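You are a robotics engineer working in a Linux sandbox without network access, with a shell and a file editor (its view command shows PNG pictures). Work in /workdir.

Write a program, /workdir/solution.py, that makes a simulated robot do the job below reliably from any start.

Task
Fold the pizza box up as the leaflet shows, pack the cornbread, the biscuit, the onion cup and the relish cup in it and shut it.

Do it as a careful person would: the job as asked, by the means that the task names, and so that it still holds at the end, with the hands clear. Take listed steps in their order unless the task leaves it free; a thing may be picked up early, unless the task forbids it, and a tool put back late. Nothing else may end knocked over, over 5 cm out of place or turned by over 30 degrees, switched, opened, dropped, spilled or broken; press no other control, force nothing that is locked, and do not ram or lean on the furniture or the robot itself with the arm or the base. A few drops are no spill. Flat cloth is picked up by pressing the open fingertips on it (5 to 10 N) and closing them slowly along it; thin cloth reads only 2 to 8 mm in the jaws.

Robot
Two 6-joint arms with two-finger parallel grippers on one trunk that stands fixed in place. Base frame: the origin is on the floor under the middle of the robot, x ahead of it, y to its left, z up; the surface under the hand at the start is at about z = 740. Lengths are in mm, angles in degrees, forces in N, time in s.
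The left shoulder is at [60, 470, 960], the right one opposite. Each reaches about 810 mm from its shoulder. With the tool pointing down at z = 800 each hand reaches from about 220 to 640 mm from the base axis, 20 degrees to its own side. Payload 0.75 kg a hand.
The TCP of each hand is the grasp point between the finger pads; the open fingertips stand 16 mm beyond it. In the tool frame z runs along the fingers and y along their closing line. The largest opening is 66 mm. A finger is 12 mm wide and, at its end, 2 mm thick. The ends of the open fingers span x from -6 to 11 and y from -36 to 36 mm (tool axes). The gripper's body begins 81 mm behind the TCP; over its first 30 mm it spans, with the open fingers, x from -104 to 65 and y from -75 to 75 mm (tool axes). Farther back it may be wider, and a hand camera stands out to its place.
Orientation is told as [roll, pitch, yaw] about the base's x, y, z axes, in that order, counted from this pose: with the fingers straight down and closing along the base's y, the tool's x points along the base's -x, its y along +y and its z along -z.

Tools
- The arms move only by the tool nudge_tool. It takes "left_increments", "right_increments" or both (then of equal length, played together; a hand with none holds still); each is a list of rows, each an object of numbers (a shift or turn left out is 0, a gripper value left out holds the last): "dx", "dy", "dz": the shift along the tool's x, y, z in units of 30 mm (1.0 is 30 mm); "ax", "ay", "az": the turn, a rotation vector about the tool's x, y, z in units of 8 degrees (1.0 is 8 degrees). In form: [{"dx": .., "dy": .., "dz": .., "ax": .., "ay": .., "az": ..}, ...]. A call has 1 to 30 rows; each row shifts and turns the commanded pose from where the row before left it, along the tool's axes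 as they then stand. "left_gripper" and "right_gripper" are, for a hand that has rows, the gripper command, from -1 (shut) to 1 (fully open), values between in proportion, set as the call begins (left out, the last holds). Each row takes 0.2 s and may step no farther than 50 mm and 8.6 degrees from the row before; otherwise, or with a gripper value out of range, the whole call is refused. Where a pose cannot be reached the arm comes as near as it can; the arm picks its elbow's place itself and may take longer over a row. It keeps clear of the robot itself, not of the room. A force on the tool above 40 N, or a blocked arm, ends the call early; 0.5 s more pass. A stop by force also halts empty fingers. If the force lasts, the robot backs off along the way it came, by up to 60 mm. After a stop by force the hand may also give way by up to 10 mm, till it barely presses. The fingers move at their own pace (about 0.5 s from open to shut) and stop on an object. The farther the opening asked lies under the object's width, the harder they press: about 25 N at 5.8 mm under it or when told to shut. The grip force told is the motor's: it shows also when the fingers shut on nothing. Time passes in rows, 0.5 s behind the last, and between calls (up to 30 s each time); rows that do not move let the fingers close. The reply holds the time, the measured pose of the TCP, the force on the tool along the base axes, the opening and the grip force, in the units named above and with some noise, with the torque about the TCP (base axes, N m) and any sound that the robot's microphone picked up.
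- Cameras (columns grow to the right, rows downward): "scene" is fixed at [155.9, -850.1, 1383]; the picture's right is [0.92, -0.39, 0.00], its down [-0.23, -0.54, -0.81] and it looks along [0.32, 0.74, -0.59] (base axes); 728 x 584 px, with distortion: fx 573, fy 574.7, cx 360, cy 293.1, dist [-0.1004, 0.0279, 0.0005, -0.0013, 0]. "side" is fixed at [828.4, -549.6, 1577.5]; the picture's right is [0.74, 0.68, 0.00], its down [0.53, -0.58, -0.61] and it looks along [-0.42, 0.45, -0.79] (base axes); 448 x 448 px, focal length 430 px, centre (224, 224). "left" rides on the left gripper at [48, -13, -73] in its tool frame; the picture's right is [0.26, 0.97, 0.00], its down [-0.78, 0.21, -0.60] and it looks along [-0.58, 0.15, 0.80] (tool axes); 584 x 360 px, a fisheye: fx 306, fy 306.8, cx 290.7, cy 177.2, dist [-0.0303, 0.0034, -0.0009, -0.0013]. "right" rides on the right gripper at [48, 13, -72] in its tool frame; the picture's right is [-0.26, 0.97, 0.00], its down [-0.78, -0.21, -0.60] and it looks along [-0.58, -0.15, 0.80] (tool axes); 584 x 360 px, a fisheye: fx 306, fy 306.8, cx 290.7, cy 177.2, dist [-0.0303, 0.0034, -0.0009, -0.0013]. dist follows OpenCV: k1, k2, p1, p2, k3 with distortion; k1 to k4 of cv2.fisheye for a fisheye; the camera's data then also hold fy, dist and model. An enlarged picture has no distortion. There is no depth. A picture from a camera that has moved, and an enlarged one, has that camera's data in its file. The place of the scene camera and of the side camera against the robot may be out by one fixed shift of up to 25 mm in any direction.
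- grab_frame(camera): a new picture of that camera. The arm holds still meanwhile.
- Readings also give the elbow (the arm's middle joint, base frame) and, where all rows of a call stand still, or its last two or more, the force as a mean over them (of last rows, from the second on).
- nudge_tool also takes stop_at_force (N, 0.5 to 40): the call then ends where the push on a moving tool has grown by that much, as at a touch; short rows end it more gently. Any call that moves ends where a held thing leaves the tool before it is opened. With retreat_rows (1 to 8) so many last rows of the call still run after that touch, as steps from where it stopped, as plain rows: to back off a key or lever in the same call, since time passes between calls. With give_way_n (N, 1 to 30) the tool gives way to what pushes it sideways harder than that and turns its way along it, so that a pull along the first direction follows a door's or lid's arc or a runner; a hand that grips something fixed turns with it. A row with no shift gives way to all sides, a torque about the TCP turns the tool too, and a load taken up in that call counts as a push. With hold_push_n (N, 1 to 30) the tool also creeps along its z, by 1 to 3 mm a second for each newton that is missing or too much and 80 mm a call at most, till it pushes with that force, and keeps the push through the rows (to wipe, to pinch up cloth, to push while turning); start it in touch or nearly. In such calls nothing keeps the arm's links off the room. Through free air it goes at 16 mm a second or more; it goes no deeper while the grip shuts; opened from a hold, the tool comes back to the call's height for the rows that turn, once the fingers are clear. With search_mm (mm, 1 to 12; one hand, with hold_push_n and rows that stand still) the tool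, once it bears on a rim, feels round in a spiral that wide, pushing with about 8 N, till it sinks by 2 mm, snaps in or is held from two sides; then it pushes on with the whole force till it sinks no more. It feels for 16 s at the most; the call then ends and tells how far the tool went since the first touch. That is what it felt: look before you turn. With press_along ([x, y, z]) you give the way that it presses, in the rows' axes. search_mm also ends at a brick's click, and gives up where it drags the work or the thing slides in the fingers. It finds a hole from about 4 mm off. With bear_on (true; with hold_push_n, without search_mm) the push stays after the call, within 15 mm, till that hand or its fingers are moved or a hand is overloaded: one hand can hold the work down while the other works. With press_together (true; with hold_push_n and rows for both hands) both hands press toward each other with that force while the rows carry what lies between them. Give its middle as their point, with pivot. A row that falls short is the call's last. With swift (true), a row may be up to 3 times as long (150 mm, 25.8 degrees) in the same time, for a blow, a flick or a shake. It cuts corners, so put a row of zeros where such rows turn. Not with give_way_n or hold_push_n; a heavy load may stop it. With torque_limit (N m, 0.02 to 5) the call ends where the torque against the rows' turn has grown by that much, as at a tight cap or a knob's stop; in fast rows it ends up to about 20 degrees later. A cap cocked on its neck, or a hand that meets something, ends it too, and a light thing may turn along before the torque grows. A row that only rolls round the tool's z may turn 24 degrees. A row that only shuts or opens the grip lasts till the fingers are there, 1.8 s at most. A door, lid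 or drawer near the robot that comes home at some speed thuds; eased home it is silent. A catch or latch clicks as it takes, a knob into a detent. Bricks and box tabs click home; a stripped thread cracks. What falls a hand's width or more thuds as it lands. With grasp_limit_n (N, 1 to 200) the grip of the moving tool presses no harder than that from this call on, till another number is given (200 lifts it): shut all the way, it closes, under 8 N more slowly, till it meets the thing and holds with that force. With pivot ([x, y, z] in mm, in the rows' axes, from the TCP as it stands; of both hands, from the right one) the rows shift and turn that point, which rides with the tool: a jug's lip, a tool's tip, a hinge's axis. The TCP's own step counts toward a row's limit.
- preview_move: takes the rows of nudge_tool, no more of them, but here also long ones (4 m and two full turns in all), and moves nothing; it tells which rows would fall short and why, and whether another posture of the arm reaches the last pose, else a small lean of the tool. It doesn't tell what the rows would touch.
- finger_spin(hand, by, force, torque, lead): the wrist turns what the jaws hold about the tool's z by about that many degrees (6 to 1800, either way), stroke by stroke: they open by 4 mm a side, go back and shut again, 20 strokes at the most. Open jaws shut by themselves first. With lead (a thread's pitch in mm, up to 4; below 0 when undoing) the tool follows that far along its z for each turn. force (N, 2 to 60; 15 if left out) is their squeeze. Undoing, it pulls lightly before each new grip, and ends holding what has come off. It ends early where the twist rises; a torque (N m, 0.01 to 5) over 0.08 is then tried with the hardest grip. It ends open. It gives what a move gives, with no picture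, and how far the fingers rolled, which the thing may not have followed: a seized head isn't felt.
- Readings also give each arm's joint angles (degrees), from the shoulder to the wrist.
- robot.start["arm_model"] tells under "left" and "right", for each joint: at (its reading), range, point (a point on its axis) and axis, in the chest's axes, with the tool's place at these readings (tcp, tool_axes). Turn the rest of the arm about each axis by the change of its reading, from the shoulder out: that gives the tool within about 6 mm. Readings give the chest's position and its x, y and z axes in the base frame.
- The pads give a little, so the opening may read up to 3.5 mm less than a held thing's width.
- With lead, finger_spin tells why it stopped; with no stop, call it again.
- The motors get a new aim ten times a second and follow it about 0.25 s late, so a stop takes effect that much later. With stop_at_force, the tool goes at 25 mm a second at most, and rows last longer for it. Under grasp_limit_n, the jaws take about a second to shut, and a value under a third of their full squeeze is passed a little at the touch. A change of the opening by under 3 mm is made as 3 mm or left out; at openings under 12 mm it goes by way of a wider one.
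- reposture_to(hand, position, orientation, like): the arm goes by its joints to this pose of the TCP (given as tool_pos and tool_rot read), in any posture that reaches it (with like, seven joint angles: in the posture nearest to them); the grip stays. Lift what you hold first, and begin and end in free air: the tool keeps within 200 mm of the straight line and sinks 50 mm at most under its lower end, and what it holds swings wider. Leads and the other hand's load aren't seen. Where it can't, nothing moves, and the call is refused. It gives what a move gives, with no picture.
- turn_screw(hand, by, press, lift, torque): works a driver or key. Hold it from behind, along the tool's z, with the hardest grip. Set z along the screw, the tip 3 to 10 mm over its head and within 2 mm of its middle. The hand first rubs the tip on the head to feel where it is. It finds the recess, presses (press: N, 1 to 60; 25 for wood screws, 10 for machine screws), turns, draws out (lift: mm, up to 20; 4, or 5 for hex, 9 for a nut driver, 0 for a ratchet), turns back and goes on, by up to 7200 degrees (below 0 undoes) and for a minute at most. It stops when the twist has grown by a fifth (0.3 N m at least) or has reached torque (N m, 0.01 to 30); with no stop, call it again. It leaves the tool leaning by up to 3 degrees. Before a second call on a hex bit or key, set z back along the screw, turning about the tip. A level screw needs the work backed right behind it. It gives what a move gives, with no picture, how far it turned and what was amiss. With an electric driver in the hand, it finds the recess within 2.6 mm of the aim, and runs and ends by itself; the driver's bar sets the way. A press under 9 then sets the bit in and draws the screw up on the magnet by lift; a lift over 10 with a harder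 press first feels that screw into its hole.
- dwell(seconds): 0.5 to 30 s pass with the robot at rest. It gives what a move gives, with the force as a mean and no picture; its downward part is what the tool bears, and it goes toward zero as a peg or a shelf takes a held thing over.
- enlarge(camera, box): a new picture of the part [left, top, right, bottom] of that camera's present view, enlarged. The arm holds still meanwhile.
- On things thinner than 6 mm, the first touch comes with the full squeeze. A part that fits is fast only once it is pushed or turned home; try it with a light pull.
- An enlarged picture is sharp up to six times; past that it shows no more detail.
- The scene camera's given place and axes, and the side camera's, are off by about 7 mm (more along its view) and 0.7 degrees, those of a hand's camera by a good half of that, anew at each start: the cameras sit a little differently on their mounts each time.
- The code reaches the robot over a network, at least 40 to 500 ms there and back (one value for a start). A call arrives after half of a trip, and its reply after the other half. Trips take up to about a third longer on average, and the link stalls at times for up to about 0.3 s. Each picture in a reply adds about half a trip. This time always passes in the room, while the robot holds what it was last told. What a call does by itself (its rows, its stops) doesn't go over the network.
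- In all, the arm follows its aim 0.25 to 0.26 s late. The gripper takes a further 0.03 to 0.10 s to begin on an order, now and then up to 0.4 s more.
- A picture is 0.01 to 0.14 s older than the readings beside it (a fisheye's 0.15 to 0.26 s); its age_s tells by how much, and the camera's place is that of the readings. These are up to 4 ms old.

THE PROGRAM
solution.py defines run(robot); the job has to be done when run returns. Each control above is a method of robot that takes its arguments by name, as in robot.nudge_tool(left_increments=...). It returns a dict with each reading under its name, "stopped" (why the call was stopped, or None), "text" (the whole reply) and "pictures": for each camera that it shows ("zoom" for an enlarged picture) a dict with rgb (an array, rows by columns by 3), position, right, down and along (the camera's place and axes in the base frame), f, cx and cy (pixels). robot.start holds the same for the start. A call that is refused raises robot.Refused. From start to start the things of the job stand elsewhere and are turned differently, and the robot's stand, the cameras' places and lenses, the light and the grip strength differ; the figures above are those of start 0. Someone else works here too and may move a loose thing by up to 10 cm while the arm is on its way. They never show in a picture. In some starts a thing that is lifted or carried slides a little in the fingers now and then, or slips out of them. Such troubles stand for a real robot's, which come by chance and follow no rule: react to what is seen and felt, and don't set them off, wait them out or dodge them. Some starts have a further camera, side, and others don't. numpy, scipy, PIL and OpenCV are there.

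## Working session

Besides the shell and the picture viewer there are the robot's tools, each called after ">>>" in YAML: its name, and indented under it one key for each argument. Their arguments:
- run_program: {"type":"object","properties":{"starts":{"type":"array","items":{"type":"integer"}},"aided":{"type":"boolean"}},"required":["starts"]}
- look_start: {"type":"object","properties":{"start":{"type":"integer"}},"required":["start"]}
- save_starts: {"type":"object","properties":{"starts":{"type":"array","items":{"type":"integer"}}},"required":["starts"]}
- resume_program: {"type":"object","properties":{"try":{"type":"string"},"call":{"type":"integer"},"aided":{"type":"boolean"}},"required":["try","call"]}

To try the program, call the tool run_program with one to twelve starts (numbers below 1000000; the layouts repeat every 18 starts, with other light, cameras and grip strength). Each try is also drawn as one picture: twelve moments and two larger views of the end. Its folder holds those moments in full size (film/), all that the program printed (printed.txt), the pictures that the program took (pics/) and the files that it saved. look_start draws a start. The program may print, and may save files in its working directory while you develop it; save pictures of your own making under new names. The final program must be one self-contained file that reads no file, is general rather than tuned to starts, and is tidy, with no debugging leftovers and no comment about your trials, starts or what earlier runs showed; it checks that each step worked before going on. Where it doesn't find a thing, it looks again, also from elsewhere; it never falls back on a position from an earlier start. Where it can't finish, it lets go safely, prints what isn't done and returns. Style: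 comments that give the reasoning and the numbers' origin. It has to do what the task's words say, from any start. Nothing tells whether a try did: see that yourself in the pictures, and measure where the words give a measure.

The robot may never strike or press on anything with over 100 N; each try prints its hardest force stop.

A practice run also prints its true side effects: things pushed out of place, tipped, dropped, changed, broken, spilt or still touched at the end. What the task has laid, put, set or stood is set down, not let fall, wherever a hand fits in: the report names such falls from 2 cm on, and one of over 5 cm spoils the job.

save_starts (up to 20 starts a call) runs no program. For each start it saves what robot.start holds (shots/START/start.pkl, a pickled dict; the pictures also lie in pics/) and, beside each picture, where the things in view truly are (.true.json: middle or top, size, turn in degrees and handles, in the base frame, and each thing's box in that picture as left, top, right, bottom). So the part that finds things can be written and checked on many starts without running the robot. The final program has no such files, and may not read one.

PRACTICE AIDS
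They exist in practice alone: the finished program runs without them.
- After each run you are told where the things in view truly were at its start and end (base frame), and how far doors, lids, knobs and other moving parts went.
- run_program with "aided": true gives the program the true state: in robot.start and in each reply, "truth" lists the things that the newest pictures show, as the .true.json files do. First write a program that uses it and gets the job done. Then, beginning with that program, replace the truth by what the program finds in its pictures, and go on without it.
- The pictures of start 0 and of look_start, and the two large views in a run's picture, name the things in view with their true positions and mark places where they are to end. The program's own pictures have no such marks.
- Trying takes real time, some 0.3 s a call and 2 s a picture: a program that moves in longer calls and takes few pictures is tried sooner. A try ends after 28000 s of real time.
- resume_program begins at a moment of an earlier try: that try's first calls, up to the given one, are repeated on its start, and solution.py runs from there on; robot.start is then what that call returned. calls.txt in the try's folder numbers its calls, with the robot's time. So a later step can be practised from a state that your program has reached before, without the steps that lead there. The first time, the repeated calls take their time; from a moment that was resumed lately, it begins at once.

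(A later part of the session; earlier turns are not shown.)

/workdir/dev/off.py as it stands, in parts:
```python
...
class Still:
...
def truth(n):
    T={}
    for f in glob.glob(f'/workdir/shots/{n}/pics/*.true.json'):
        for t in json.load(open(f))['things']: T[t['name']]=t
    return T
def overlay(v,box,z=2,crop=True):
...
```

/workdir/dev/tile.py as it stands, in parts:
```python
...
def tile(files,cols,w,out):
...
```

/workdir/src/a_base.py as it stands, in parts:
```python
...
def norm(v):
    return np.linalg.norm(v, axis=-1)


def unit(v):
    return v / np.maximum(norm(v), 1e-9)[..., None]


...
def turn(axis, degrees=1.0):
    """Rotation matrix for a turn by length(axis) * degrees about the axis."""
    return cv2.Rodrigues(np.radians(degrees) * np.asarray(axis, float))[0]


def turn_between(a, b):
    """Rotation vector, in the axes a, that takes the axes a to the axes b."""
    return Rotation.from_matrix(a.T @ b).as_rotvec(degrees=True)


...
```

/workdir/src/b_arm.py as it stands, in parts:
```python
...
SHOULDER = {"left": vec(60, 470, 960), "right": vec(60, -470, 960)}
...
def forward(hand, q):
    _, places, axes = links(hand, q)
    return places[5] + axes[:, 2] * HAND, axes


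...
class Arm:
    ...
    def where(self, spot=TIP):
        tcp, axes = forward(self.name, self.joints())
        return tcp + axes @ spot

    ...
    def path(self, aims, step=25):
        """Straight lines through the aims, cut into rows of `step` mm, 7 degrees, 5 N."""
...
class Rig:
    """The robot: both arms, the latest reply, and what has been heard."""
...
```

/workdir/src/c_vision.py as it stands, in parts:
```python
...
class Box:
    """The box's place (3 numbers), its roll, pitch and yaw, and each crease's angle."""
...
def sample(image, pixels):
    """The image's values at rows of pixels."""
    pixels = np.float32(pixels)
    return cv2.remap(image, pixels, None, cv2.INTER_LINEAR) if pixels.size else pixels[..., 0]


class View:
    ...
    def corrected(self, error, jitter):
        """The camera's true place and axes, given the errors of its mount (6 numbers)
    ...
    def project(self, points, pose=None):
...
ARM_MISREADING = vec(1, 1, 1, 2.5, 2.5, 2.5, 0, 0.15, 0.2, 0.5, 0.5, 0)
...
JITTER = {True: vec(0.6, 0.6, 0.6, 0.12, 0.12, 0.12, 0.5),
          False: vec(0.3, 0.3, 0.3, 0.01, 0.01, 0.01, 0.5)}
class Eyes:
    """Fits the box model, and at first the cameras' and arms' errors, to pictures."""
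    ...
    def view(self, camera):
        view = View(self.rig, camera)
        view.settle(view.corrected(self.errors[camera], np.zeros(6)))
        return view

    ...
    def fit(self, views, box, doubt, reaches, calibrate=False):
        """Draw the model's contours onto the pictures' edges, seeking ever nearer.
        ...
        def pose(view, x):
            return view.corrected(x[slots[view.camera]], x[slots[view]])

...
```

```bash
cd /workdir && for f in dev/e9.py dev/e12.py dev/e13.py dev/mk.py dev/wrap.py dev/off.py dev/p.sh dev/last.py; do echo "=== $f"; cat $f; done
```

```text
=== dev/e9.py
def main(b):
    b.box();park(b,'left')
    side(b,1,26);side(b,-1,46)
    b.grab('side')
    hold(b,66,194,az=-72,w=34,tilt=37,F=22)
    ear(b,-1,-1,150);ear(b,1,-1,150);ear(b,-1,1,145)
    park(b,'right',80);unhold(b,40);hold(b,-45,185)
    ear(b,1,1,145)
    park(b,'right');unhold(b,100);park(b,'left');W=b.box()
    b.zoom('side',W(0,0,20),420)
=== dev/e12.py
def clamp(b,x=-25):
    W=b.box();L='left';R=b.B@turn(Y,-8)@frame(-UP,Y)
    b.go(L,W(x-10,93,85),R,grip=50);b.go(L,W(x,93,22),step=10);b.grip(L,0);b.show('clamp',L)
    o=W(0,98,0);P=W(x,93,22);ax=b.B@X
    return lambda p:(o+turn(ax,-p)@(P-o),turn(ax,-p)@R)
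def bend(b,O,c,u,n,r,al,top,tag):
    h='right'
    def at(t,sg,back=0):
        d=u*cs(t)+n*sn(t);z=-(d*sn(al)+c*cs(al));return O+d*r-z*back,frame(z,sg*(n*cs(t)-u*sn(t)))
    sg=min((1,-1),key=lambda s:max(abs(ik(h,at(t,s)[0],at(t,s)[1])[5]) for t in range(0,top,10)))
    for t in (0,40,80,top): print(np.degrees(ik(h,*at(t,sg))))
    P,R=at(0,sg,55);jgo(b,h,P+n*50,R,66);b.go(h,P,R);b.go(h,at(0,sg)[0],step=10);b.zoom('side',O,300);b.grip(h,0);b.show(tag+' pinch',h)
    b.play({h:b.line(h,[at(t,sg) for t in np.linspace(0,top,26)[1:]])});dwell(b,5);b.zoom('side',O,300);b.grab('side');b.show(tag+' max',h,r=b.last)
    b.play({h:b.line(h,[at(t,sg) for t in np.linspace(top,.52*top,10)[1:]])});b.grip(h,40);P,R=at(.52*top,sg,90);b.go(h,P+n*50);b.grab('side');b.show(tag+' set',r=b.last)
def jgo(b,h,P,R,w):
    q0=ik(h,*b.want[h]);q1=ik(h,P-R@TIP,R);P0=b.want[h][0]+b.want[h][1]@TIP
    b.play({h:b.line(h,[(P0+(P-P0)*k,fk(h,q0+(q1-q0)*k)[1]) for k in np.linspace(0,1,7)[1:]],ang=7)},{h:w})
def main(b):
    L='left';pose=clamp(b);W=b.box()
    b.play({L:b.line(L,[pose(p) for p in np.linspace(0,36,13)[1:]])});b.press(L,-UP*10);b.grab('side');b.show('pitched',L,r=b.last);print(b.truth(b.last).get('lid flap'))
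    T=turn(b.B@X,-30);o=W(0,98,0);V=lambda *p:o+T@(W(*p)-o);B=T@b.B;print(V(0,-355,1.5))
    for s in (-1,1): bend(b,V(s*86.3,-287,1.5),-B@Y,s*B@X,B@UP,23,26-4*s,122,'wing%d'%s)
    bend(b,V(0,-332,1.5),B@X,-B@Y,B@UP,22,90,115,'flap')
    b.press(L,0*UP);b.play({L:b.line(L,[pose(p) for p in np.linspace(36,0,13)[1:]])});b.grab('side');b.show('down',L,r=b.last)
=== dev/e13.py
def main(b):
    W=b.box();h='right';L='left'
    def at(a,l,e,S,o=0): return W(*lidpt(a,l,S,1.5+5*abs(cs(a+l-e))+o,32)),turn(b.B@X,90-e)@across(b,h)
    def to(p,q,n): b.play({h:b.line(h,[at(*k) for k in np.linspace(p,q,n+1)[1:]])})
    dwell(b,7);to((91,28,50,125),(85,7,40,125),6);to((85,7,40,125),(48,0,13,150),10);to((48,0,13,150),(28,0,13,165),6);look(b,'rest',h);print(b.truth(b.last).get('lid'))
    b.press(L,0*UP);b.grip(L,40);b.go(L,W(-30,96,80),step=10)
    RL=turn(b.B@X,-35)@across(b,L);f=A(-3,0,16);jgo(b,L,W(-10,120,80),RL,66);W=b.box()
    b.go(L,W(-10,108,45),pt=f,step=10);b.go(L,W(-10,98,45),pt=f,step=3);look(b,'stop',L)
    K=[(28,0,13,165),(48,0,13,160),(85,7,40,145),(91,28,50,135),(90,45,55,130),(90,70,60,125)]
    for k in range(5): to(K[k],K[k+1],9);look(b,'k%d'%k,h)
    b.zoom('side',W(0,0,60),400)
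    W=b.box()
    b.go(L,W(-32,104,45),pt=f);b.go(L,W(-32,104,66),pt=f,step=6);b.go(L,W(-32,81,66),pt=f,step=4);look(b,'tuck',L);b.zoom('side',W(0,0,60),400)
    b.play({h:b.line(h,[at(90,l,60,125) for l in np.linspace(70,82,13)[1:]]),L:b.line(L,[(W(-32,y,66),None) for y in np.interp(range(12),[6,11],[81,87])],f)});look(b,'in',h)
    b.go(L,W(-32,160,90),pt=f);to((90,82,60,125),(90,90,60,125),8);b.press(h,-UP*10);dwell(b,8);look(b,'shut',h)
    unhold(b,100,h);look(b,'off');park(b,h);park(b,L)
    for k in range(3): ang(b,'',('back wall','lid','lid flap'));print(b.truth(b.last).get('lid'));dwell(b,30)
    b.zoom('side',W(0,0,30),350)
=== dev/mk.py
"""python3 dev/mk.py [run=053_start0] [from=stage] [to=stage] [noside=1] [final=1] [extra=file]"""
import sys,glob,pickle
o=dict(a.split('=') for a in sys.argv[1:])
s=''.join(open(f).read() for f in sorted(glob.glob('/workdir/src/*.py')))
if 'final' not in o:
    st='';call=0
    if 'run' in o:
        L=pickle.load(open(glob.glob(f"/workdir/runs/{o['run']}*/log.pkl")[0],'rb'))
        call,st=[v for k,v in L['states'].items() if o.get('state',o['from']) in k][0];st=st.hex();print('resume at call',call)
    if 'extra' in o: s+=open(o['extra']).read()
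    s+=open('/workdir/dev/wrap.py').read()+f"_FROM,_TO,_CALL,_NOSIDE={o.get('from')!r},{o.get('to')!r},{call},{'noside' in o}\n_STATE={st!r}\n"
open('/workdir/solution.py','w').write(s)
=== dev/wrap.py

# ======== DEV WRAPPER
import pickle as _pk, traceback as _tb, time as _tm
np.set_printoptions(precision=1,suppress=True,linewidth=220)
_LOG=dict(pics=[],states={},looks=[],calls=[]);_N=[0]
_TN={'near side':'right side','far side':'left side','near front ear':'right front ear','far front ear':'left front ear','near back ear':'right back ear','far back ear':'left back ear','near wing':'right lid wing','far wing':'left lid wing'}
_ab=lambda n:{'far wing':'fwg'}.get(n,''.join(w[0] for w in n.split()))
_call=Rig.call
def _c(self,control,**a):
    _call(self,control,**a);_N[0]+=1;r=self.reply
    lite={k:v for k,v in r.items() if k!='pictures'}
    if control=='grab_frame':
        c=a['camera'];_LOG['pics'].append(dict(lite,n=_N[0],camera=c,pictures={c:{k:v for k,v in r['pictures'][c].items() if k!='rgb'}}))
    else:
        lite.pop('truth',0);_LOG['calls'].append(dict(lite,n=_N[0],aims={h:tuple(m.aim) for h,m in self.arms.items()},at={h:m.where(m.aim.spot) for h,m in self.arms.items()},moved=[h for h in self.arms if h+'_increments' in a],line=[(f.name,f.lineno) for f in _tb.extract_stack() if f.name in Job.__dict__],truth=r.get('truth'),box=None if _JOB.box is None else _JOB.box.values.copy()))
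    ex=[l for l in r['text'].split('\n') if l.startswith('heard') or 'out of reach' in l]
    if r['stopped'] or ex: print('  !!',_N[0],(r['stopped'] or '')[:110],ex)
Rig.call=_c
def _truth(pics):
    T={t['name'].replace('pizza box ',''):t for p in pics for t in p.get('truth') or []}
    return T,{p.name:T[_TN.get(p.name,p.name)]['now'] for p in PANELS[1:] if _TN.get(p.name,p.name) in T}
if hasattr(Job,'look'):
    _look=Job.look
    def _l(self,*a,**k):
        i=len(_LOG['pics']);e=dict(n=_N[0],before=self.box.values.copy(),args=a,kw=k,first=i,errors=dict(self.eyes.errors),by=_tb.extract_stack()[-2].name);_LOG['looks'].append(e)
        try: return _look(self,*a,**k)
        finally:
            e.update(last=len(_LOG['pics']),after=self.box.values.copy());T,A=_truth(_LOG['pics'][i:]);t=T.get('pizza box',{});b=self.box
            print(_N[0],e['by'],b.values[[0,1,5]],t.get('centre',[])[:2],t.get('yaw',0)%360-180,' '.join(f"{_ab(p.name)}={b[p.name]:.0f}"+(f"/{A[p.name]:.0f}" if abs(A.get(p.name,b[p.name])-b[p.name])>1.5 else '') for p in PANELS[1:] if max(abs(b[p.name]),abs(A.get(p.name,0)))>1.5))
    Job.look=_l
def _save(j):
    return _pk.dumps(dict(errors=j.eyes.errors,box=None if j.box is None else j.box.values,arms={h:(tuple(a.aim),a.sent,a.lead,a.misreading) for h,a in j.rig.arms.items()},rest={k:v for k,v in vars(j).items() if k not in('rig','left','right','eyes','box')}))
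def _load(j,s):
    s=_pk.loads(s);j.eyes.errors=s['errors'];j.box=None if s['box'] is None else Box(s['box']);vars(j).update(s['rest'])
    for h,(aim,*r) in s['arms'].items(): a=j.rig.arms[h];a.aim=Aim(*aim);a.sent,a.lead,a.misreading=r
def run(robot):
    global _JOB
    robot.start.setdefault('pictures',{});_JOB=j=Job(robot);go=_FROM is None;t0=_tm.time()
    if _STATE: _load(j,bytes.fromhex(_STATE));_N[0]=_CALL;j.rig.fixed_cameras=[c for c in j.eyes.errors if c not in SHOULDER]
    if _NOSIDE: j.rig.fixed_cameras=['scene']
    try:
        for name,stage in j.stages():
            go=go or _FROM in name
            if not go: continue
            _LOG['states'][name]=(_N[0],_save(j));print('==',name,_N[0],'t%.0f'%j.rig.reply['clock'],'real%.0f'%(_tm.time()-t0))
            if _TO and _TO in name: break
            stage()
        else: print('== ALL DONE',_N[0],'real%.0f'%(_tm.time()-t0))
    except Exception as e:
        print('FAILED',_N[0],repr(e) if isinstance(e,StepFailed) else _tb.format_exc(),[(f.name,f.lineno) for f in _tb.extract_tb(e.__traceback__)][1:])
        for c in j.eyes.errors: j.rig.call('grab_frame',camera=c)
    _LOG['states']['end']=(_N[0],_save(j));_pk.dump(_LOG,open('log.pkl','wb'));print('\n'*3000)
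=== dev/off.py
"""offline helpers"""
import sys,glob,pickle,json,os,time
sys.path.insert(0,'/workdir/dev')
for f in sorted(glob.glob('/workdir/src/*.py')): exec(compile(open(f).read(),f,'exec'))
from tile import tile
np.set_printoptions(precision=1,suppress=True,linewidth=200)
class Still:
    def __init__(s,start): s.start=start
    def grab_frame(s,camera): return s.start
def truth(n):
    T={}
    for f in glob.glob(f'/workdir/shots/{n}/pics/*.true.json'):
        for t in json.load(open(f))['things']: T[t['name']]=t
    return T
def overlay(v,box,z=2,crop=True):
    im=cv2.resize(np.uint8(v.picture['rgb'][...,::-1]*(.6+.4*v.clear[...,None])),None,fx=z,fy=z,interpolation=cv2.INTER_CUBIC)
    c=v.contour(box);P=(v.project(c.points)+.5)*z-.5
    for p,o in zip(P,c.outline): cv2.circle(im,tuple(np.int32(p*16)),24,(0,255,0) if o else (255,0,255),-1,cv2.LINE_AA,4)
    if crop and len(P)>5:
        m=(P.min(0)+P.max(0))/2;h=max(np.ptp(P[:,0])/2,np.ptp(P[:,1])/1.4)+25
        im=cv2.getRectSubPix(im,(int(2*h),int(1.4*h)),tuple(map(float,m)))
    return im
=== dev/p.sh
d=$(ls -d /workdir/runs/* | tail -1); grep -v '^$' $d/printed.txt
=== dev/last.py
import glob,sys;sys.path.insert(0,'/workdir/dev')
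from tile import tile
d=sorted(glob.glob('/workdir/runs/*'))[-1]
n=int(sys.argv[1]);f=sorted(glob.glob(d+'/pics/*%s.png'%(sys.argv[4] if len(sys.argv)>4 else '')))[-n:]
tile(f,int(sys.argv[2]),int(sys.argv[3]),'/workdir/pics/t.png')
```

```bash
cd /workdir && ls runs/054_start4 runs/054_start4/pics | head -60; cat dev/body.py dev/tile.py; cat dev/dry.py; ls /tmp/*.py
```

```text
runs/054_start4:
calls.txt
film
film.png
log.pkl
pics
printed.txt
solution.py

runs/054_start4/pics:
000_left.json
000_left.png
000_right.json
000_right.png
000_scene.json
000_scene.png
000_side.json
000_side.png
004_scene.json
004_scene.png
005_side.json
005_side.png
009_left.json
009_left.png
012_left.json
012_left.png
016_left.json
016_left.png
020_left.json
020_left.png
024_left.json
024_left.png
027_left.json
027_left.png
031_left.json
031_left.png
034_left.json
034_left.png
039_left.json
039_left.png
043_left.json
043_left.png
046_left.json
046_left.png
050_left.json
050_left.png
054_left.json
054_left.png
058_left.json
058_left.png
063_right.json
063_right.png
066_right.json
066_right.png
071_right.json
071_right.png
075_right.json
075_right.png
079_right.json
079_right.png
import numpy as np
def blk(x0,x1,y0,y1,z0,z1,s=9):
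    g=np.stack(np.meshgrid(*[np.linspace(a,b,max(2,int(abs(b-a)/s)+1)) for a,b in((x0,x1),(y0,y1),(z0,z1))],indexing='ij'),-1)
    m=np.ones(g.shape[:3],bool);m[1:-1,1:-1,1:-1]=0;return g[m]
def body(h):
    c=13 if h=='right' else -13
    return np.vstack([blk(-20,20,-75,75,-72,-102),blk(-25,35,-30,30,-100,-140),blk(-108,-60,-22,22,-94,-140),blk(-60,-25,-12,12,-115,-135),blk(40,64,c-10,c+10,-68,-92),blk(-25,25,-28,28,-140,-220)])
def fingers(w):
    o=[]
    for d in np.arange(0,84,6):
        hw=min(5+.325*d,28);y0=.096*d;y1=min(1.7+.445*d,27)
        o+=[[2+x,sg*(w/2+y),16-d] for x in np.linspace(-hw,hw,5) for y in(y0,y1) for sg in(1,-1)]
    return np.array(o)
import sys,cv2,numpy as np,glob,os
def tile(files,cols,w,out):
    ims=[]
    for f in files:
        im=cv2.imread(f) if isinstance(f,str) else f
        im=cv2.resize(im,(w,int(im.shape[0]*w/im.shape[1])),interpolation=cv2.INTER_AREA)
        if isinstance(f,str): cv2.putText(im,os.path.basename(f)[:-4],(3,16),0,.5,(0,255,255),1)
        ims.append(im)
    rows=[]
    for k in range(0,len(ims),cols):
        r=ims[k:k+cols];h=max(i.shape[0] for i in r)
        r=[np.pad(i,((0,h-i.shape[0]),(0,0),(0,0))) for i in r]+[np.zeros((h,w,3),np.uint8)]*(cols-len(r))
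        rows.append(np.hstack(r))
    cv2.imwrite(out,np.vstack(rows))
if __name__=='__main__':
    d=sys.argv[1]
    d=sorted(glob.glob('runs/*'))[-1] if d=='-' else sorted(glob.glob(f'runs/{d}*'))[0]
    fs=sorted(glob.glob(d+'/pics/*.png'))
    sel=sys.argv[4:]
    fs=[f for s in sel for f in fs if s in os.path.basename(f)] if sel else [f for f in fs if '000_' not in f]
    tile(fs,int(sys.argv[2]),int(sys.argv[3]),'pics/t.png')
import sys,json,os;sys.path.insert(0,'/workdir/dev')
from lib0 import *
n=sys.argv[1] if len(sys.argv)>1 else '0'
from body import *
from scipy.spatial import cKDTree
BODY={h:body(h) for h in SH};WID={h:66 for h in SH}
_=np.array([[x,y,z] for x in(-17,17) for y in(-75,0,75) for z in(-72,-100)]+[[62,y,-78] for y in(-20,20)]+[[x,y,z] for x in(-60,-104) for y in(-22,22) for z in(-95,-135)]+[[0,0,-140],[0,0,-200]],float)
class Fake:
    class Refused(Exception): pass
    def __init__(s):
        s.start=pickle.load(open(f'/workdir/shots/{n}/start.pkl','rb'));s.start['truth']=json.load(open(f'/workdir/shots/{n}/pics/000_scene.true.json'))['things']
        if len(sys.argv)>2:
            for t in s.start['truth']:
                if t['name']=='pizza box': t['centre'][:2]=map(float,sys.argv[2:4])
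        s.r=dict(s.start);s.c={};s.n=0
        for h in SH: q=ik(h,np.array(s.r[h+'_tool_pos']),rot(s.r[h+'_tool_rot']));s.c[h]=fk(h,q-sag(h,q))
        if 'STATE' in g: s.c=pickle.loads(g['STATE'])[0]
    def nudge_tool(s,**k):
        s.n+=1;s.r=dict(s.r);msg=set()
        for h in SH:
            if h+'_gripper' in k: WID[h]=33*(k[h+'_gripper']+1)
            for row in k.get(h+'_increments',[]):
                p,R=s.c[h];d=30*A(*[row.get(a,0) for a in('dx','dy','dz')]);w=8*A(*[row.get(a,0) for a in('ax','ay','az')])
                if np.linalg.norm(d)>50 or np.linalg.norm(w)>8.6: msg.add('STEP '+h)
                s.c[h]=(p+R@d,R@Ro.from_rotvec(np.radians(w)).as_matrix());q=ik(h,*s.c[h]);D=np.degrees(q)
                if D[1]>81 or D[2]<3 or D[4]>125 or D[4]<5 or abs(D[5])>174 or abs(D[3])>174: lim=D.round();msg.add('LIMIT '+h)
                p,R=fk(h,q+sag(h,q));s.r[h+'_tool_pos']=list(p);s.r[h+'_tool_rot']=list(Ro.from_matrix(R@R0).as_euler('xyz',degrees=True))
                Q=p+np.vstack([BODY[h],fingers(WID[h])])@R.T
                if Q[:len(BODY[h]),2].min()<735: msg.add('BODYLOW '+h)
                if ((Q[:,0]<192)&(Q[:,2]<842)).any(): msg.add('PLATFORM '+h)
        Wn=g['BOT'].want;a,b=[Wn[h][0]+np.vstack([BODY[h],fingers(WID[h])])@Wn[h][1].T for h in SH];dd=cKDTree(a).query(b)[0];d=dd.min()
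        if d<20: msg.add('CLOSE %d at %s L %s R %s'%(d,(b[dd.argmin()]-g['BOT'].C).round(),(Wn['left'][0]-g['BOT'].C).round(),(Wn['right'][0]-g['BOT'].C).round()))
        if msg: sys.stderr.write(f"{s.n} {msg} {lim if any('LIM' in m for m in msg) else ''}\n")
        return s.r
    def grab_frame(s,camera): s.n+=1;return s.r
    def preview_move(s,**k): return dict(text="")
    def dwell(s,seconds): return s.r
    def enlarge(s,camera,box): s.n+=1;return dict(s.r,pictures={'zoom':s.r['pictures'][camera]})
src=open('/workdir/solution.py').read();os.chdir('/tmp');g={}
import io,contextlib
with contextlib.redirect_stdout(sys.stdout if os.environ.get("V") else io.StringIO()): exec(src,g);g['run'](Fake())
print('dry ok')
/tmp/c.py
/tmp/t.py
/tmp/t1.py
/tmp/t2.py
/tmp/t3.py
```

```bash
cd /workdir && cat >> dev/off.py <<'EOF'
def load(run):
    d=sorted(glob.glob(f'/workdir/runs/{run}'))[0];L=pickle.load(open(d+'/log.pkl','rb'))
    fs=sorted(f for f in glob.glob(d+'/pics/*.png') if '/000_' not in f);fs.sort(key=lambda f:int(os.path.basename(f).split('_')[0]))
    fs=fs[len(fs)-len(L['pics']):]
    for p,f in zip(L['pics'],fs):
        assert p['camera'] in f,(f,p['camera']);p['file']=f
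    return L
def mkview(p,eyes):
    c=p['camera']
    if 'rgb' not in p['pictures'][c]: p['pictures'][c]['rgb']=cv2.imread(p['file'])[...,::-1]
    eyes.rig.robot.start=p;eyes.rig.reply=p
    for h,a in eyes.rig.arms.items(): a.misreading=eyes.errors[h][6:]
    v=eyes.view(c);v.log=p;return v
def mkeyes(L,errors=None):
    p=dict(L['pics'][0]);p['pictures']={q['camera']:0 for q in L['pics']}
    e=Eyes(Rig(Still(p)))
    if errors: e.errors=errors
    return e
EOF
cat > /tmp/t4.py <<'EOF'
exec(open('/workdir/dev/off.py').read())
np.set_printoptions(precision=2)
for n in (4,11,17):
    L=load(f'054_start{n}');e=mkeyes(L);V=[mkview(p,e) for p in L['pics']]
    st=pickle.loads(L['states']['end'][1]);t=truth(n)['pizza box']
    print(n,st['box'][:6],t['centre'],t['yaw'])
    for c,x in st['errors'].items(): print('  ',c,x)
    e.errors=st['errors'];box=Box(st['box'])
    V=[mkview(p,e) for p in L['pics']]
    tile([overlay(v,box,1,False) for v in V[2:]],6,320,f'/workdir/pics/t{n}.png')
EOF
python3 /tmp/t4.py
```

```text
4 [ 499.19 -165.02  752.82    0.      0.      1.11] [494.0, -171.0, 753.0] -179.0
   scene [28.12 19.03 -5.25  0.25 -0.27 -0.24]
   side [ 22.36  10.12 -12.89   0.07  -0.02  -0.87]
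   left [-2.02 -0.93  0.31 -0.26  0.17 -0.04 -1.82  0.54 -0.43  6.8  -0.42 -1.59  0.    0.02 -0.03  0.02  0.78  0.  ]
   right [ 3.1   6.13 -3.89 -0.02  0.32  0.01 -0.66 -0.06  0.03  3.47 -1.7   1.99  0.   -0.02  0.01 -0.2  -0.28  0.  ]
11 [499.58 -35.86 753.26   0.     0.    -1.4 ] [494.0, -31.0, 753.0] 179.0
   scene [ -2.66 -22.04 -14.47   0.36  -0.57  -0.2 ]
   side [-14.63 -13.88 -10.82  -0.23  -0.09  -0.27]
   left [-0.02 -1.26 -4.54  0.05  0.17  0.01  0.1   0.01 -0.11 -1.69 -2.53  0.28  0.   -0.01  0.01  0.32 -0.25  0.  ]
   right [  4.21  -0.01 -11.86   0.19   0.17  -0.01  -0.79   0.27  -0.12   0.56  -0.21  -0.78   0.    -0.03   0.01  -0.07  -0.15   0.  ]
17 [ 440.14 -192.82  752.52    0.      0.      0.47] [440.0, -195.0, 753.0] -180.0
   scene [32.02 16.64 -4.   -0.51  0.02  0.87]
   side [ 7.17 16.22 -3.93 -0.19 -0.   -0.11]
   left [-5.42  2.08  7.34  0.   -0.23  0.   -0.54  0.58 -0.5   2.09  0.75  0.5   0.   -0.    0.04 -0.18  0.25  0.  ]
   right [ 2.76  3.37 -1.99  0.14 -0.16  0.   -0.38 -0.15  0.1   1.82 -0.47  0.89  0.   -0.01  0.05  0.02 -0.21  0.  ]
```

View /workdir/pics/t4.png

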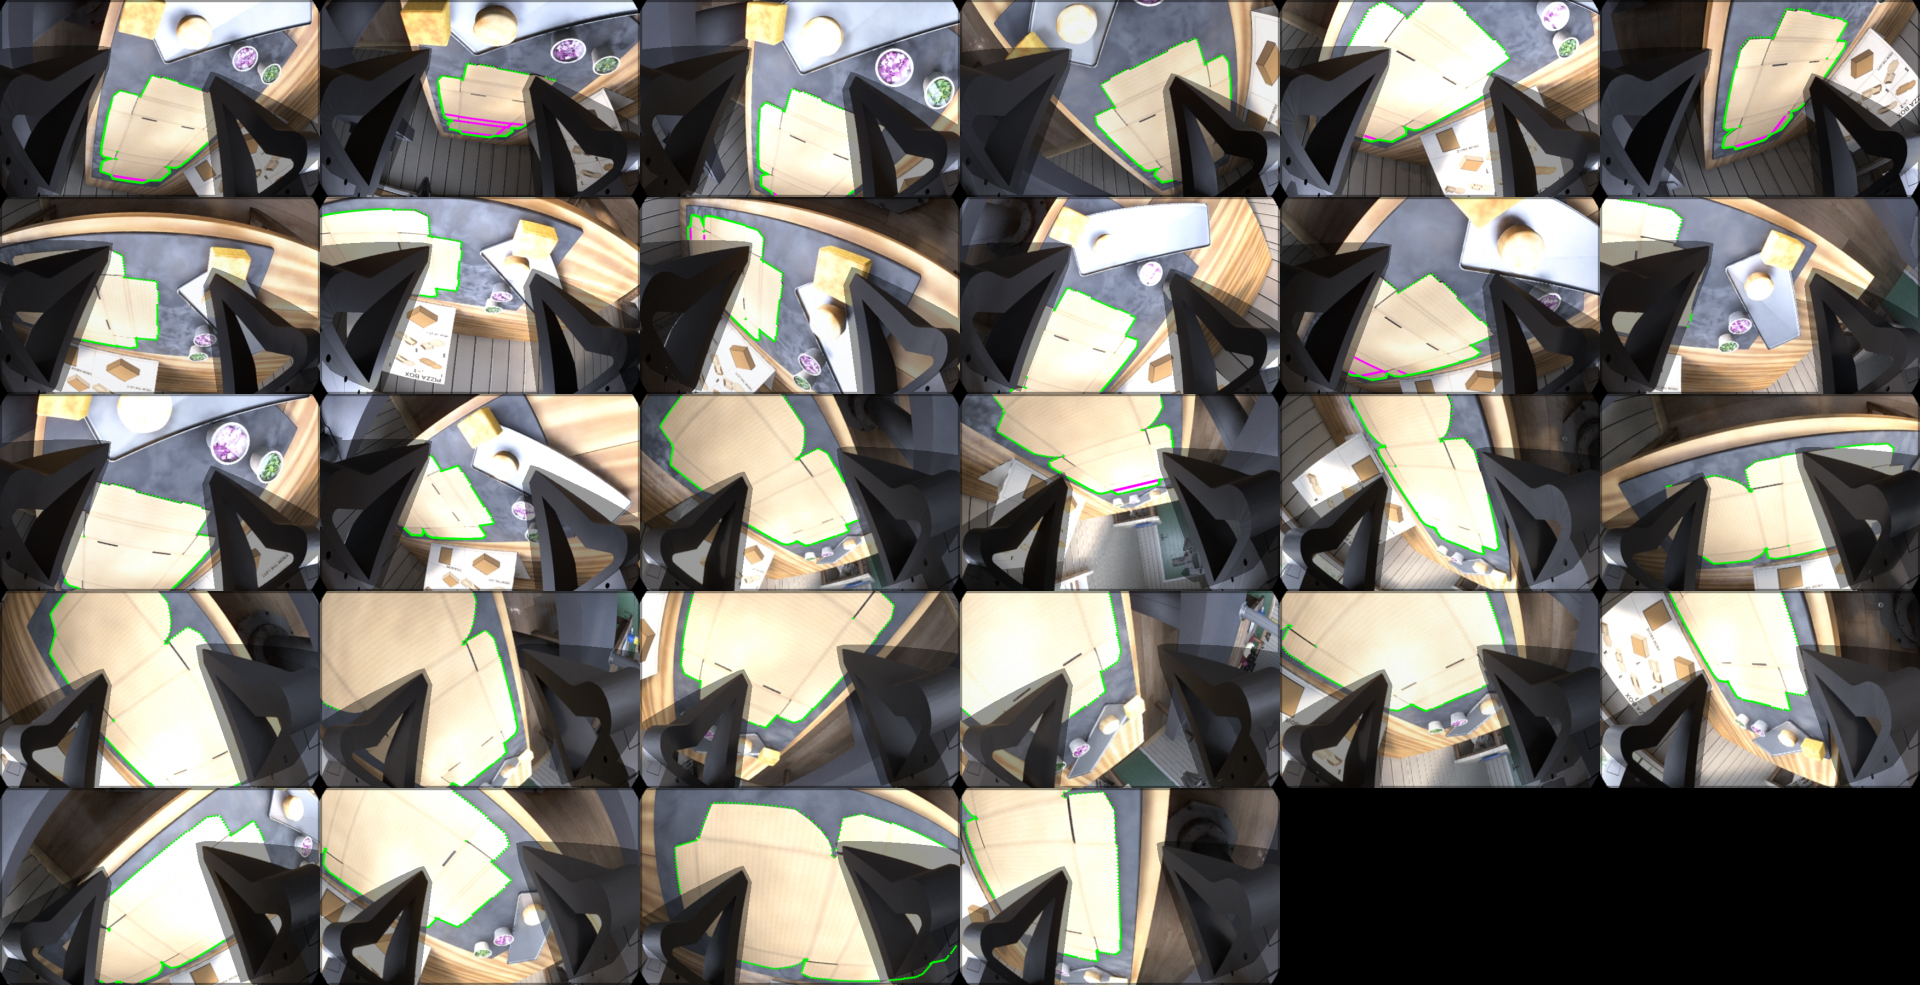

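```bash
cd /workdir && cat > /tmp/t5.py <<'EOF'
exec(open('/workdir/dev/off.py').read())
np.set_printoptions(precision=2)
ims=[]
for n in (4,11,17):
    L=load(f'054_start{n}');st=pickle.loads(L['states']['end'][1]);e=mkeyes(L,st['errors']);V=[mkview(p,e) for p in L['pics']]
    for h in ('left','right'):
        W=[v for v in V if v.camera==h];v=W[0]
        print(n,h,v.place,W[0].log[h+'_opening'],v.picture['f'],v.picture['cx'],v.picture['cy'],v.log['chest position'])
        m=np.mean([w.picture['rgb'][...,::-1] for w in W],0).astype(np.uint8)
        er=e.errors[h];pose=(v.place+er[:3],turn(er[3:6])@v.axes)
        for s in(-1,1):
            P=np.array([(x,s*y,16) for x in(-3,7) for y in(33,34.7)]+[(2+a*(5+.325*d),s*(33+.096*d),16-d) for a in(-1,1) for d in (5,10,15)])
            p=v.project(P,pose);p0=v.project(P,(v.place,v.axes));c=p0[:4].mean(0).round().astype(int)
            z=4;im=cv2.resize(m[c[1]-30:c[1]+40,c[0]-40:c[0]+40],None,fx=z,fy=z,interpolation=cv2.INTER_CUBIC)
            for q,col in((p,(0,255,0)),(p0[:4],(0,0,255))):
                for a in q: cv2.circle(im,tuple(np.int32((a-c+[40,30]+.5)*z)),2,col,-1)
            ims.append(im)
tile(ims,4,320,'/workdir/pics/t.png')
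EOF
python3 /tmp/t5.py
```

```text
4 left [ 48.21 -11.63 -72.32] 66.0 306.0 290.7 177.2 [-0.1, 0.1, 960.0]
4 right [ 48.07  12.38 -72.34] 66.0 306.0 290.7 177.2 [-0.1, 0.1, 960.0]
11 left [ 47.56 -13.82 -71.98] 66.0 306.0 290.7 177.2 [0.1, -0.2, 960.0]
11 right [ 48.17  12.99 -71.47] 66.0 306.0 290.7 177.2 [0.1, -0.2, 960.0]
17 left [ 49.1  -11.85 -72.29] 66.0 306.0 290.7 177.2 [-0.0, 0.0, 959.9]
17 right [ 48.07  12.76 -72.31] 66.0 306.0 290.7 177.2 [-0.0, 0.0, 959.9]
```

View /workdir/pics/t.png

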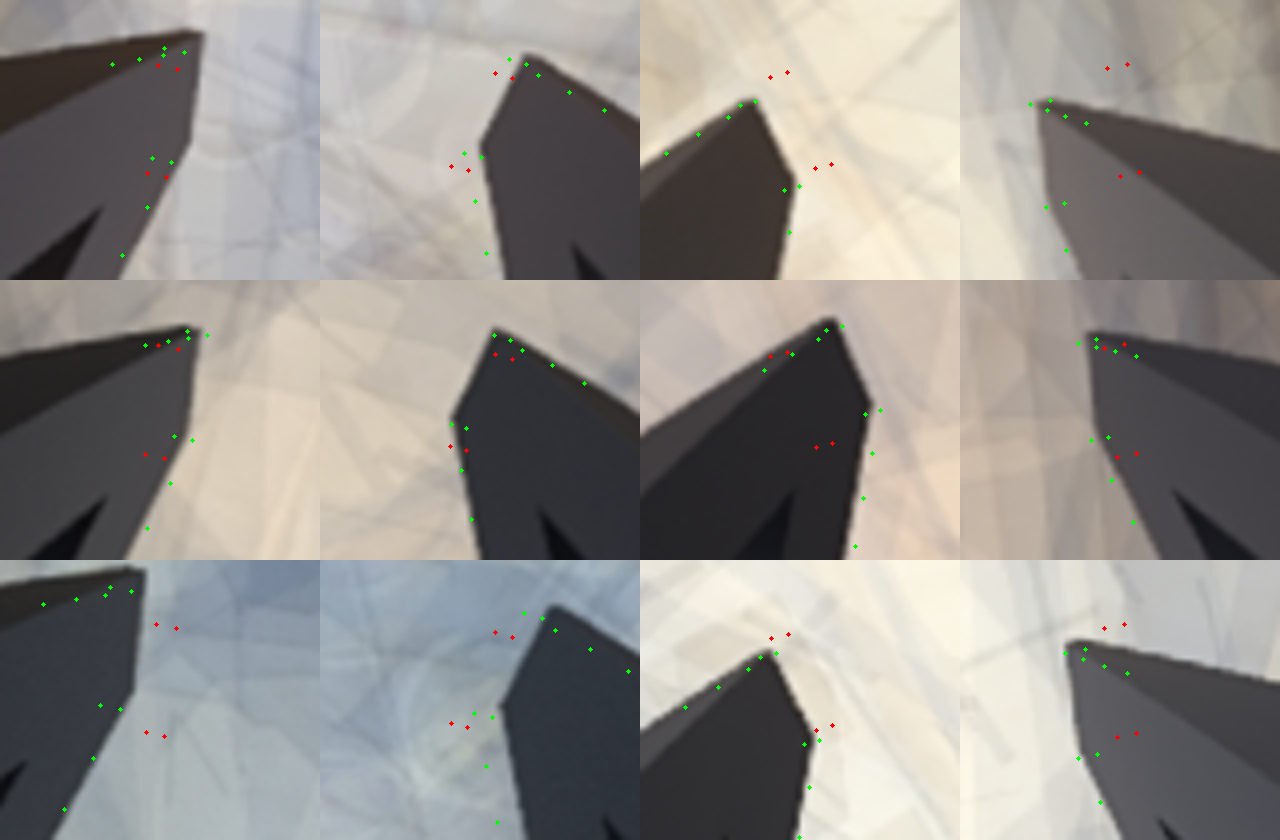

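```bash
cd /workdir && cat > /tmp/t6.py <<'EOF'
exec(open('/workdir/dev/off.py').read())
np.set_printoptions(precision=2)
for n in (4,11,17):
    L=load(f'054_start{n}');st=pickle.loads(L['states']['end'][1]);t=np.array(truth(n)['pizza box']['centre'])
    for h in ('left','right'):
        e=mkeyes(L,dict(st['errors']));V=[mkview(p,e) for p in L['pics'] if p['camera']==h]
        t0=time.time()
        b,sd=e.fit(V,Box(st['box']),np.r_[30,30,30,3,3,5,np.zeros(14)],(3,2,1.5),True)
        r=lambda p:norm((p-SHOULDER[h])[:2])
        print(n,h,b.values[:6],sd.values[:6],'radial err %.1f'%(r(b.origin)-r(t)),'%.1fs'%(time.time()-t0));print('     ',e.errors[h])
        J=[]
        for v in V:
            p0=v.corrected(e.errors[h],np.zeros(7));tip=forward(h,v.joints)[0];loc=p0[1].T@(tip-p0[0])
            J.append(np.r_[v.pose[0]+v.pose[1]@loc-tip,turn_between(p0[1],v.pose[1])])
        print('     jitter',np.std(J,0),np.abs(J).max(0))
EOF
python3 /tmp/t6.py
```

```text
4 left [ 496.8  -164.67  756.71   -0.46    0.38    1.03] [10.01  6.97  5.69  0.29  0.26  0.9 ] radial err -3.6 0.9s
      [-0.61 -0.31 -0.9  -0.04 -0.09 -0.05 -1.79  0.41 -0.31  6.59 -0.23 -1.52  0.    0.01 -0.04  0.03  0.24  0.  ]
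     jitter [0.16 0.18 0.2  0.03 0.04 0.04] [0.29 0.35 0.41 0.06 0.08 0.1 ]
4 right [ 497.88 -166.19  753.03   -0.01    0.21    1.22] [5.02 7.19 2.15 0.1  0.14 0.94] radial err 5.9 0.9s
      [ 3.67  5.58 -4.91 -0.13  0.3   0.02 -0.67 -0.18  0.03  3.45 -1.67  1.91  0.   -0.01  0.06 -0.14 -0.36  0.  ]
     jitter [0.23 0.25 0.19 0.03 0.03 0.04] [0.46 0.48 0.49 0.06 0.07 0.11]
11 left [500.64 -36.97 753.89  -0.1   -0.12  -1.35] [8.17 7.14 4.58 0.24 0.25 0.92] radial err 8.9 0.9s
      [-0.11 -1.44 -4.09  0.04  0.15  0.01  0.09  0.22 -0.25 -1.66 -2.53  0.22  0.   -0.03 -0.01  0.22 -0.2   0.  ]
     jitter [0.22 0.25 0.21 0.06 0.04 0.04] [0.51 0.43 0.62 0.17 0.09 0.1 ]
11 right [499.38 -35.76 752.85   0.03   0.21  -1.49] [7.03 7.11 2.12 0.1  0.13 0.93] radial err 0.4 0.9s
      [  4.15  -0.19 -12.34   0.11   0.16  -0.01  -0.8    0.37  -0.06   0.63  -0.23  -0.72   0.    -0.03  -0.01  -0.1   -0.26   0.  ]
     jitter [0.23 0.23 0.29 0.04 0.06 0.06] [0.46 0.49 0.7  0.07 0.11 0.08]
17 left [ 439.24 -193.27  752.8    -0.24    0.27    0.45] [10.46  6.07  5.44  0.28  0.26  0.91] radial err -1.9 0.9s
      [-4.89  2.54  7.79  0.17 -0.35 -0.   -0.52  0.77 -0.44  1.93  0.78  0.55  0.   -0.02  0.02 -0.11  0.09  0.  ]
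     jitter [0.19 0.16 0.18 0.02 0.03 0.04] [0.39 0.34 0.48 0.03 0.06 0.07]
17 right [ 439.88 -193.1   754.94    0.12   -0.02    0.57] [4.62 6.3  1.94 0.09 0.15 0.95] radial err 1.0 0.9s
      [ 3.24  2.88 -2.85  0.07 -0.24  0.01 -0.38 -0.41  0.15  1.83 -0.39  0.79  0.   -0.    0.05 -0.09 -0.32  0.  ]
     jitter [0.22 0.3  0.27 0.03 0.05 0.04] [0.45 0.9  0.5  0.05 0.1  0.1 ]
```

```bash
cd /workdir && cat > /tmp/t7.py <<'EOF'
exec(open('/workdir/dev/off.py').read())
np.set_printoptions(precision=2)
def corners(W):
    v=W[0];shade=np.mean([w.shade for w in W],0);out=[]
    for s in(-1,1):
        c,o=v.project(np.array([(7,s*33,16),(9,s*32,16)]),(v.place,v.axes));d=unit(o-c)
        g=c+np.stack(np.meshgrid(*[np.arange(-40,40,.25)]*2),-1);m=np.exp(sample(shade,g))
        dark=m<np.percentile(m,5)*.6+.4*np.percentile(m,80)
        out.append(g.reshape(-1,2)[np.argmax(np.where(dark,g@d,-1e9))])
    return np.array(out)
D={}
for n in (4,11,17):
    L=load(f'054_start{n}');st=pickle.loads(L['states']['end'][1]);e=mkeyes(L,dict(st['errors']));D[n]=st,e,[mkview(p,e) for p in L['pics']]
A0=ARM_MISREADING.copy()
for jit,flex,sub in (((.6,.12),1,1),((.3,.06),1,1),((.3,.06),0.01,1),((.3,.06),.4,1),((.3,.06),.4,2)):
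    JITTER[True]=np.r_[[jit[0]]*3,[jit[1]]*3,.5];ARM_MISREADING=A0*np.r_[[1]*6,[flex]*6];print(jit,flex,sub)
    for n,(st,e,V) in D.items():
        e.errors={c:0*x for c,x in e.errors.items()}
        for v in V:
            p1=v.corrected(st['errors'][v.camera],np.zeros(7));p0=v.corrected(e.errors[v.camera],np.zeros(7));v.jitter=np.r_[p1[0]-p0[0],Rotation.from_matrix(p1[1]@p0[1].T).as_rotvec(degrees=True),0]
        b,sd=e.fit(V[:2]+V[2::sub],Box(st['box']),np.r_[30,30,3,0,0,5,np.zeros(14)],(3,3,2,1.5),True)
        o=''
        for h in SHOULDER:
            W=[v for v in V if v.camera==h];v=W[0];er=e.errors[h]
            o+=f" {h} {(corners(W)-v.project(np.array([(7,-33,16),(7,33,16)]),(v.place+er[:3],turn(er[3:6])@v.axes))).ravel().round(1)}"
        print('  ',n,(b.origin-truth(n)['pizza box']['centre']).round(1),o)
EOF
python3 /tmp/t7.py
```

```text
(0.6, 0.12) 1 1
   4 [ 5.2  5.9 -0.2]  left [ 3.4 -5.   4.8 -1.1] right [ -0.8  -0.2  53.9 -49.3]
   11 [ 5.5 -4.9  0.3]  left [-3.6 -1.4  0.4 -0.9] right [ -2.9  -1.4  27.5 -38.7]
   17 [ 0.1  2.1 -0.5]  left [ 2.8 -4.8  7.1 -1.5] right [-1.7 -0.1  1.3 -2.6]
(0.3, 0.06) 1 1
   4 [ 5.2  4.9 -0.7]  left [ 1.4 -4.6  2.9 -0.9] right [ -0.6  -1.1  54.2 -50.3]
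   11 [ 5.4 -5.2 -0. ]  left [-3.5 -1.3  0.9 -0.8] right [ -2.6  -1.7  28.  -39. ]
   17 [ 0.1  2.  -0.7]  left [ 1.8 -4.7  5.9 -1.5] right [-1.4 -0.3  1.5 -2.9]
(0.3, 0.06) 0.01 1
   4 [ 4.5  5.4 -0.5]  left [-0.9 -4.1  3.2  0.2] right [ -0.3  -1.1  54.4 -50.3]
   11 [ 5.3 -5.8  0.1]  left [-3.2 -1.4  1.  -0.9] right [ -2.7  -1.8  28.  -39.1]
   17 [-0.   2.2 -0.7]  left [ 1.1 -4.5  5.8 -1.2] right [-1.2 -0.4  1.6 -2.8]
(0.3, 0.06) 0.4 1
   4 [ 5.1  5.1 -0.6]  left [ 0.5 -4.4  3.2 -0.4] right [ -0.5  -1.1  54.3 -50.3]
   11 [ 5.5 -5.4 -0.1]  left [-3.4 -1.3  0.8 -0.9] right [ -2.6  -1.8  28.  -39.1]
   17 [ 0.1  2.  -0.7]  left [ 1.6 -4.6  5.9 -1.4] right [-1.3 -0.3  1.5 -2.8]
(0.3, 0.06) 0.4 2
   4 [ 5.6  6.6 -1.3]  left [ 2.4 -6.8  2.6 -3. ] right [  1.4  -0.9  55.  -49.8]
   11 [ 5.5 -4.8 -0. ]  left [-4.8 -2.4 -0.5 -2. ] right [ -2.5  -1.8  27.4 -39. ]
   17 [ 0.6  2.3 -0.9]  left [ 2.2 -4.4  6.  -1.3] right [-1.1  1.1  1.3 -1.2]
```

```bash
cd /workdir && python3 -c "
import sys;sys.path.insert(0,'dev')
from tile import tile
tile([f'shots/{n}/pics/000_scene.png' for n in range(18)],6,300,'pics/t.png')"; ls shots
```

```text
0
1
10
11
12
13
14
15
16
17
2
3
4
5
6
7
8
9
```

View /workdir/pics/t.png

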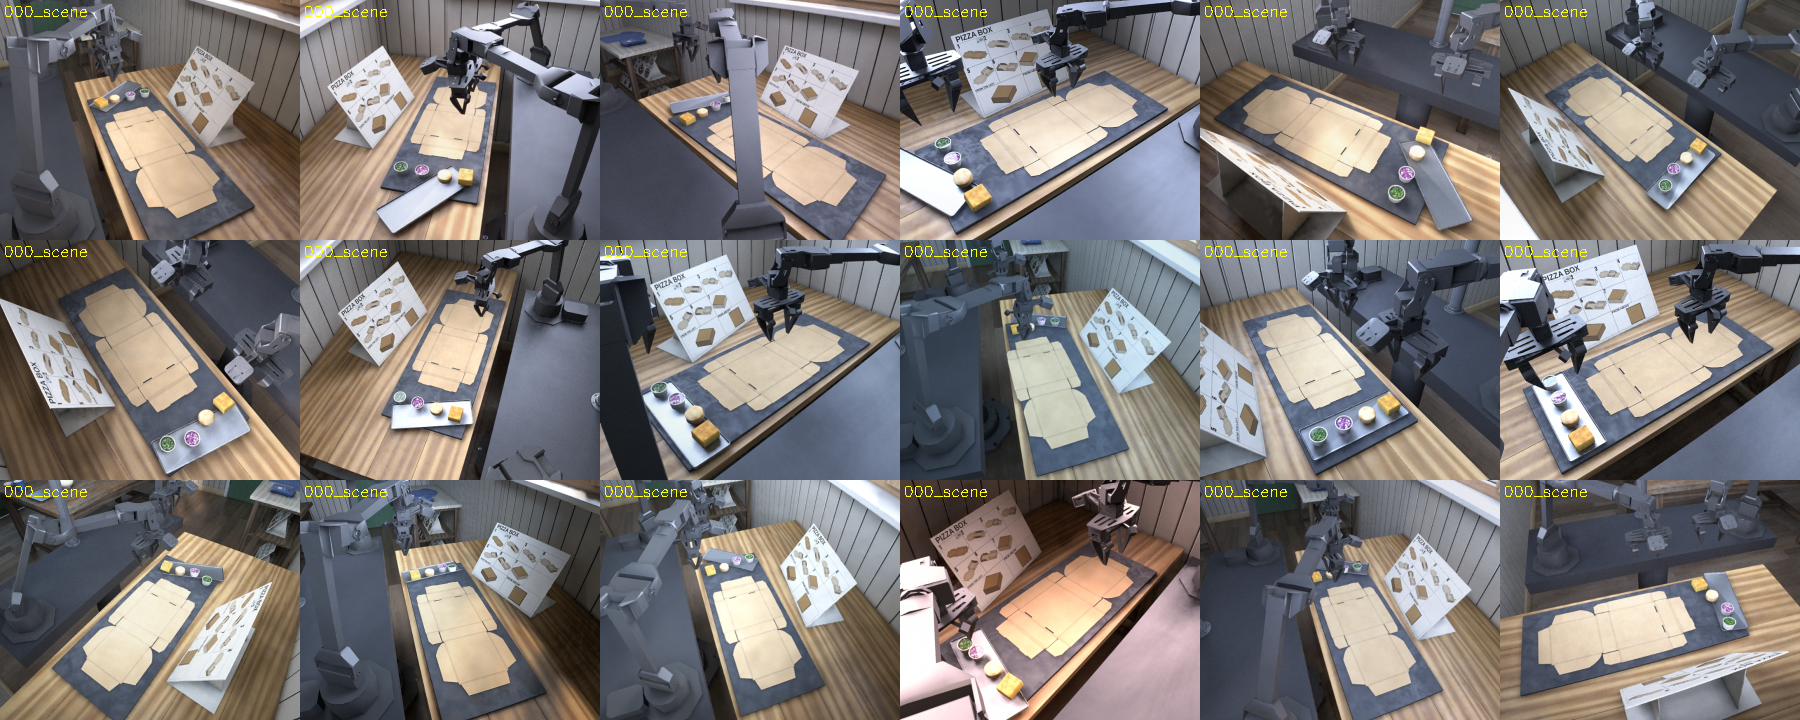

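```bash
cd /workdir && for r in 021 045 047 049 050 051; do echo "== $r"; sed -n '/^def main/,$p' runs/${r}_start0/solution.py | grep -v '^STATE' | cut -c1-260 | head -24; done
```

```text
== 021
def main(b):
    drag(b,'right',0,-70,A(402,-205));b.grab('side')
    roll(b)
    side(b,1,28);side(b,-1,48)
    b.grab('side')
    unhold(b,80);hold(b,66,194,az=-72,w=34,tilt=37,F=22)
    ear(b,-1,-1,150);ear(b,1,-1,150);ear(b,-1,1,145)
    park(b,'right',80);unhold(b,40);hold(b,-45,185)
    ear(b,1,1,145)
    park(b,'right');unhold(b,100);park(b,'left');W=b.box()
    b.zoom('side',W(0,0,20),420)
== 045
def main(b):
    W=b.box();L='left'
    for k in range(6): dwell(b,2+2*k);ang(b)
    b.zoom('side',W(50,90,4),70)
    f=fing(b.want[L][1],-Y,9)
    for F in ((0,8,-8),(0,14,-12),(0,0,-14),(0,-8,-8)):
        b.press(L,A(*F),f);dwell(b,6);ang(b,str(F))
    b.press(L,A(0,3,-6),f)
    for w in (14,0,14,0): b.grip(L,w);dwell(b,3);ang(b,'w%d'%w)
    b.zoom('side',W(50,90,4),70)

CALL=168
== 047
def main(b):
    W=b.box();L='left';dwell(b,3);ang(b)
    p,R=b.want[L];f=lambda w:fing(R,-Y,w);P=p+R@f(9)
    b.press(L,A(0,13,-13),f(9));ang(b,'force')
    b.play({L:[(P-R@f(w),R,A(0,13,-13),f(w)) for w in (12,16,20,20)]},{L:20});ang(b,'eased');b.show('',L,f(20))
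    dwell(b,3);ang(b)
    b.press(L,A(0,16,-18),f(20));dwell(b,3);ang(b,'more');b.show('',L,f(20))
    b.press(L,0*UP);b.grip(L,50);ang(b,'open')

CALL=168
== 049
def main(b):
    L='left';b.C=A(382,-120,752);b.B=Rz(np.radians(-1));W=lambda *p:b.C+b.B@A(*p)
    R=b.B@turn(Y,-8)@frame(-UP,Y);o=W(0,98,0);P=W(-25,93,22);ax=b.B@X;pose=lambda p:(o+turn(ax,-p)@(P-o),turn(ax,-p)@R)
    T=turn(b.B@X,-30);V=lambda *p:o+T@(W(*p)-o);B=T@b.B
    for s in (-1,1): bend(b,V(s*86.3,-291,1.5),-B@Y,s*B@X,B@UP,26,27-4*s,128,'wing%d'%s)
    bend(b,V(0,-332,1.5),B@X,-B@Y,B@UP,22,90,135,'flap')
    b.press(L,-UP*3);b.play({L:b.line(L,[pose(p) for p in np.linspace(36,-1,13)[1:]])});b.press(L,-UP*8);b.grab('side');b.show('down',L,r=b.last)
    for s in (1,-1): W=b.box();chord(b,W(s*86.3,-250,0),-s*b.B@X,158,tag='ch%d'%s)
    b.grab('side');b.show('end',r=b.last)

CALL=221
== 050
def main(b):
    W=b.box();h='right';L='left';p,R=b.want[h];f=fing(R,-X,15);P=p+R@f
    b.go(h,P,turn(b.B@Y,30)@R,fing(R,-X,66),6,66);b.press(h,0*UP);b.go(h,P+UP*80,turn(b.B@Y,48)@R,fing(R,-X,66))
    chord(b,W(-86.3,-250,0),b.B@X,158,tag='ch');look(b,'chorded')
    b.press(L,0*UP);p,R=b.want[L];b.go(L,p+R@TIP+A(10,58,0),step=8);b.press(L,-UP*10);look(b,'moved')
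    raiselid(b);shut(b)

CALL=275
== 051
def main(b):
    shut(b)

CALL=303
```

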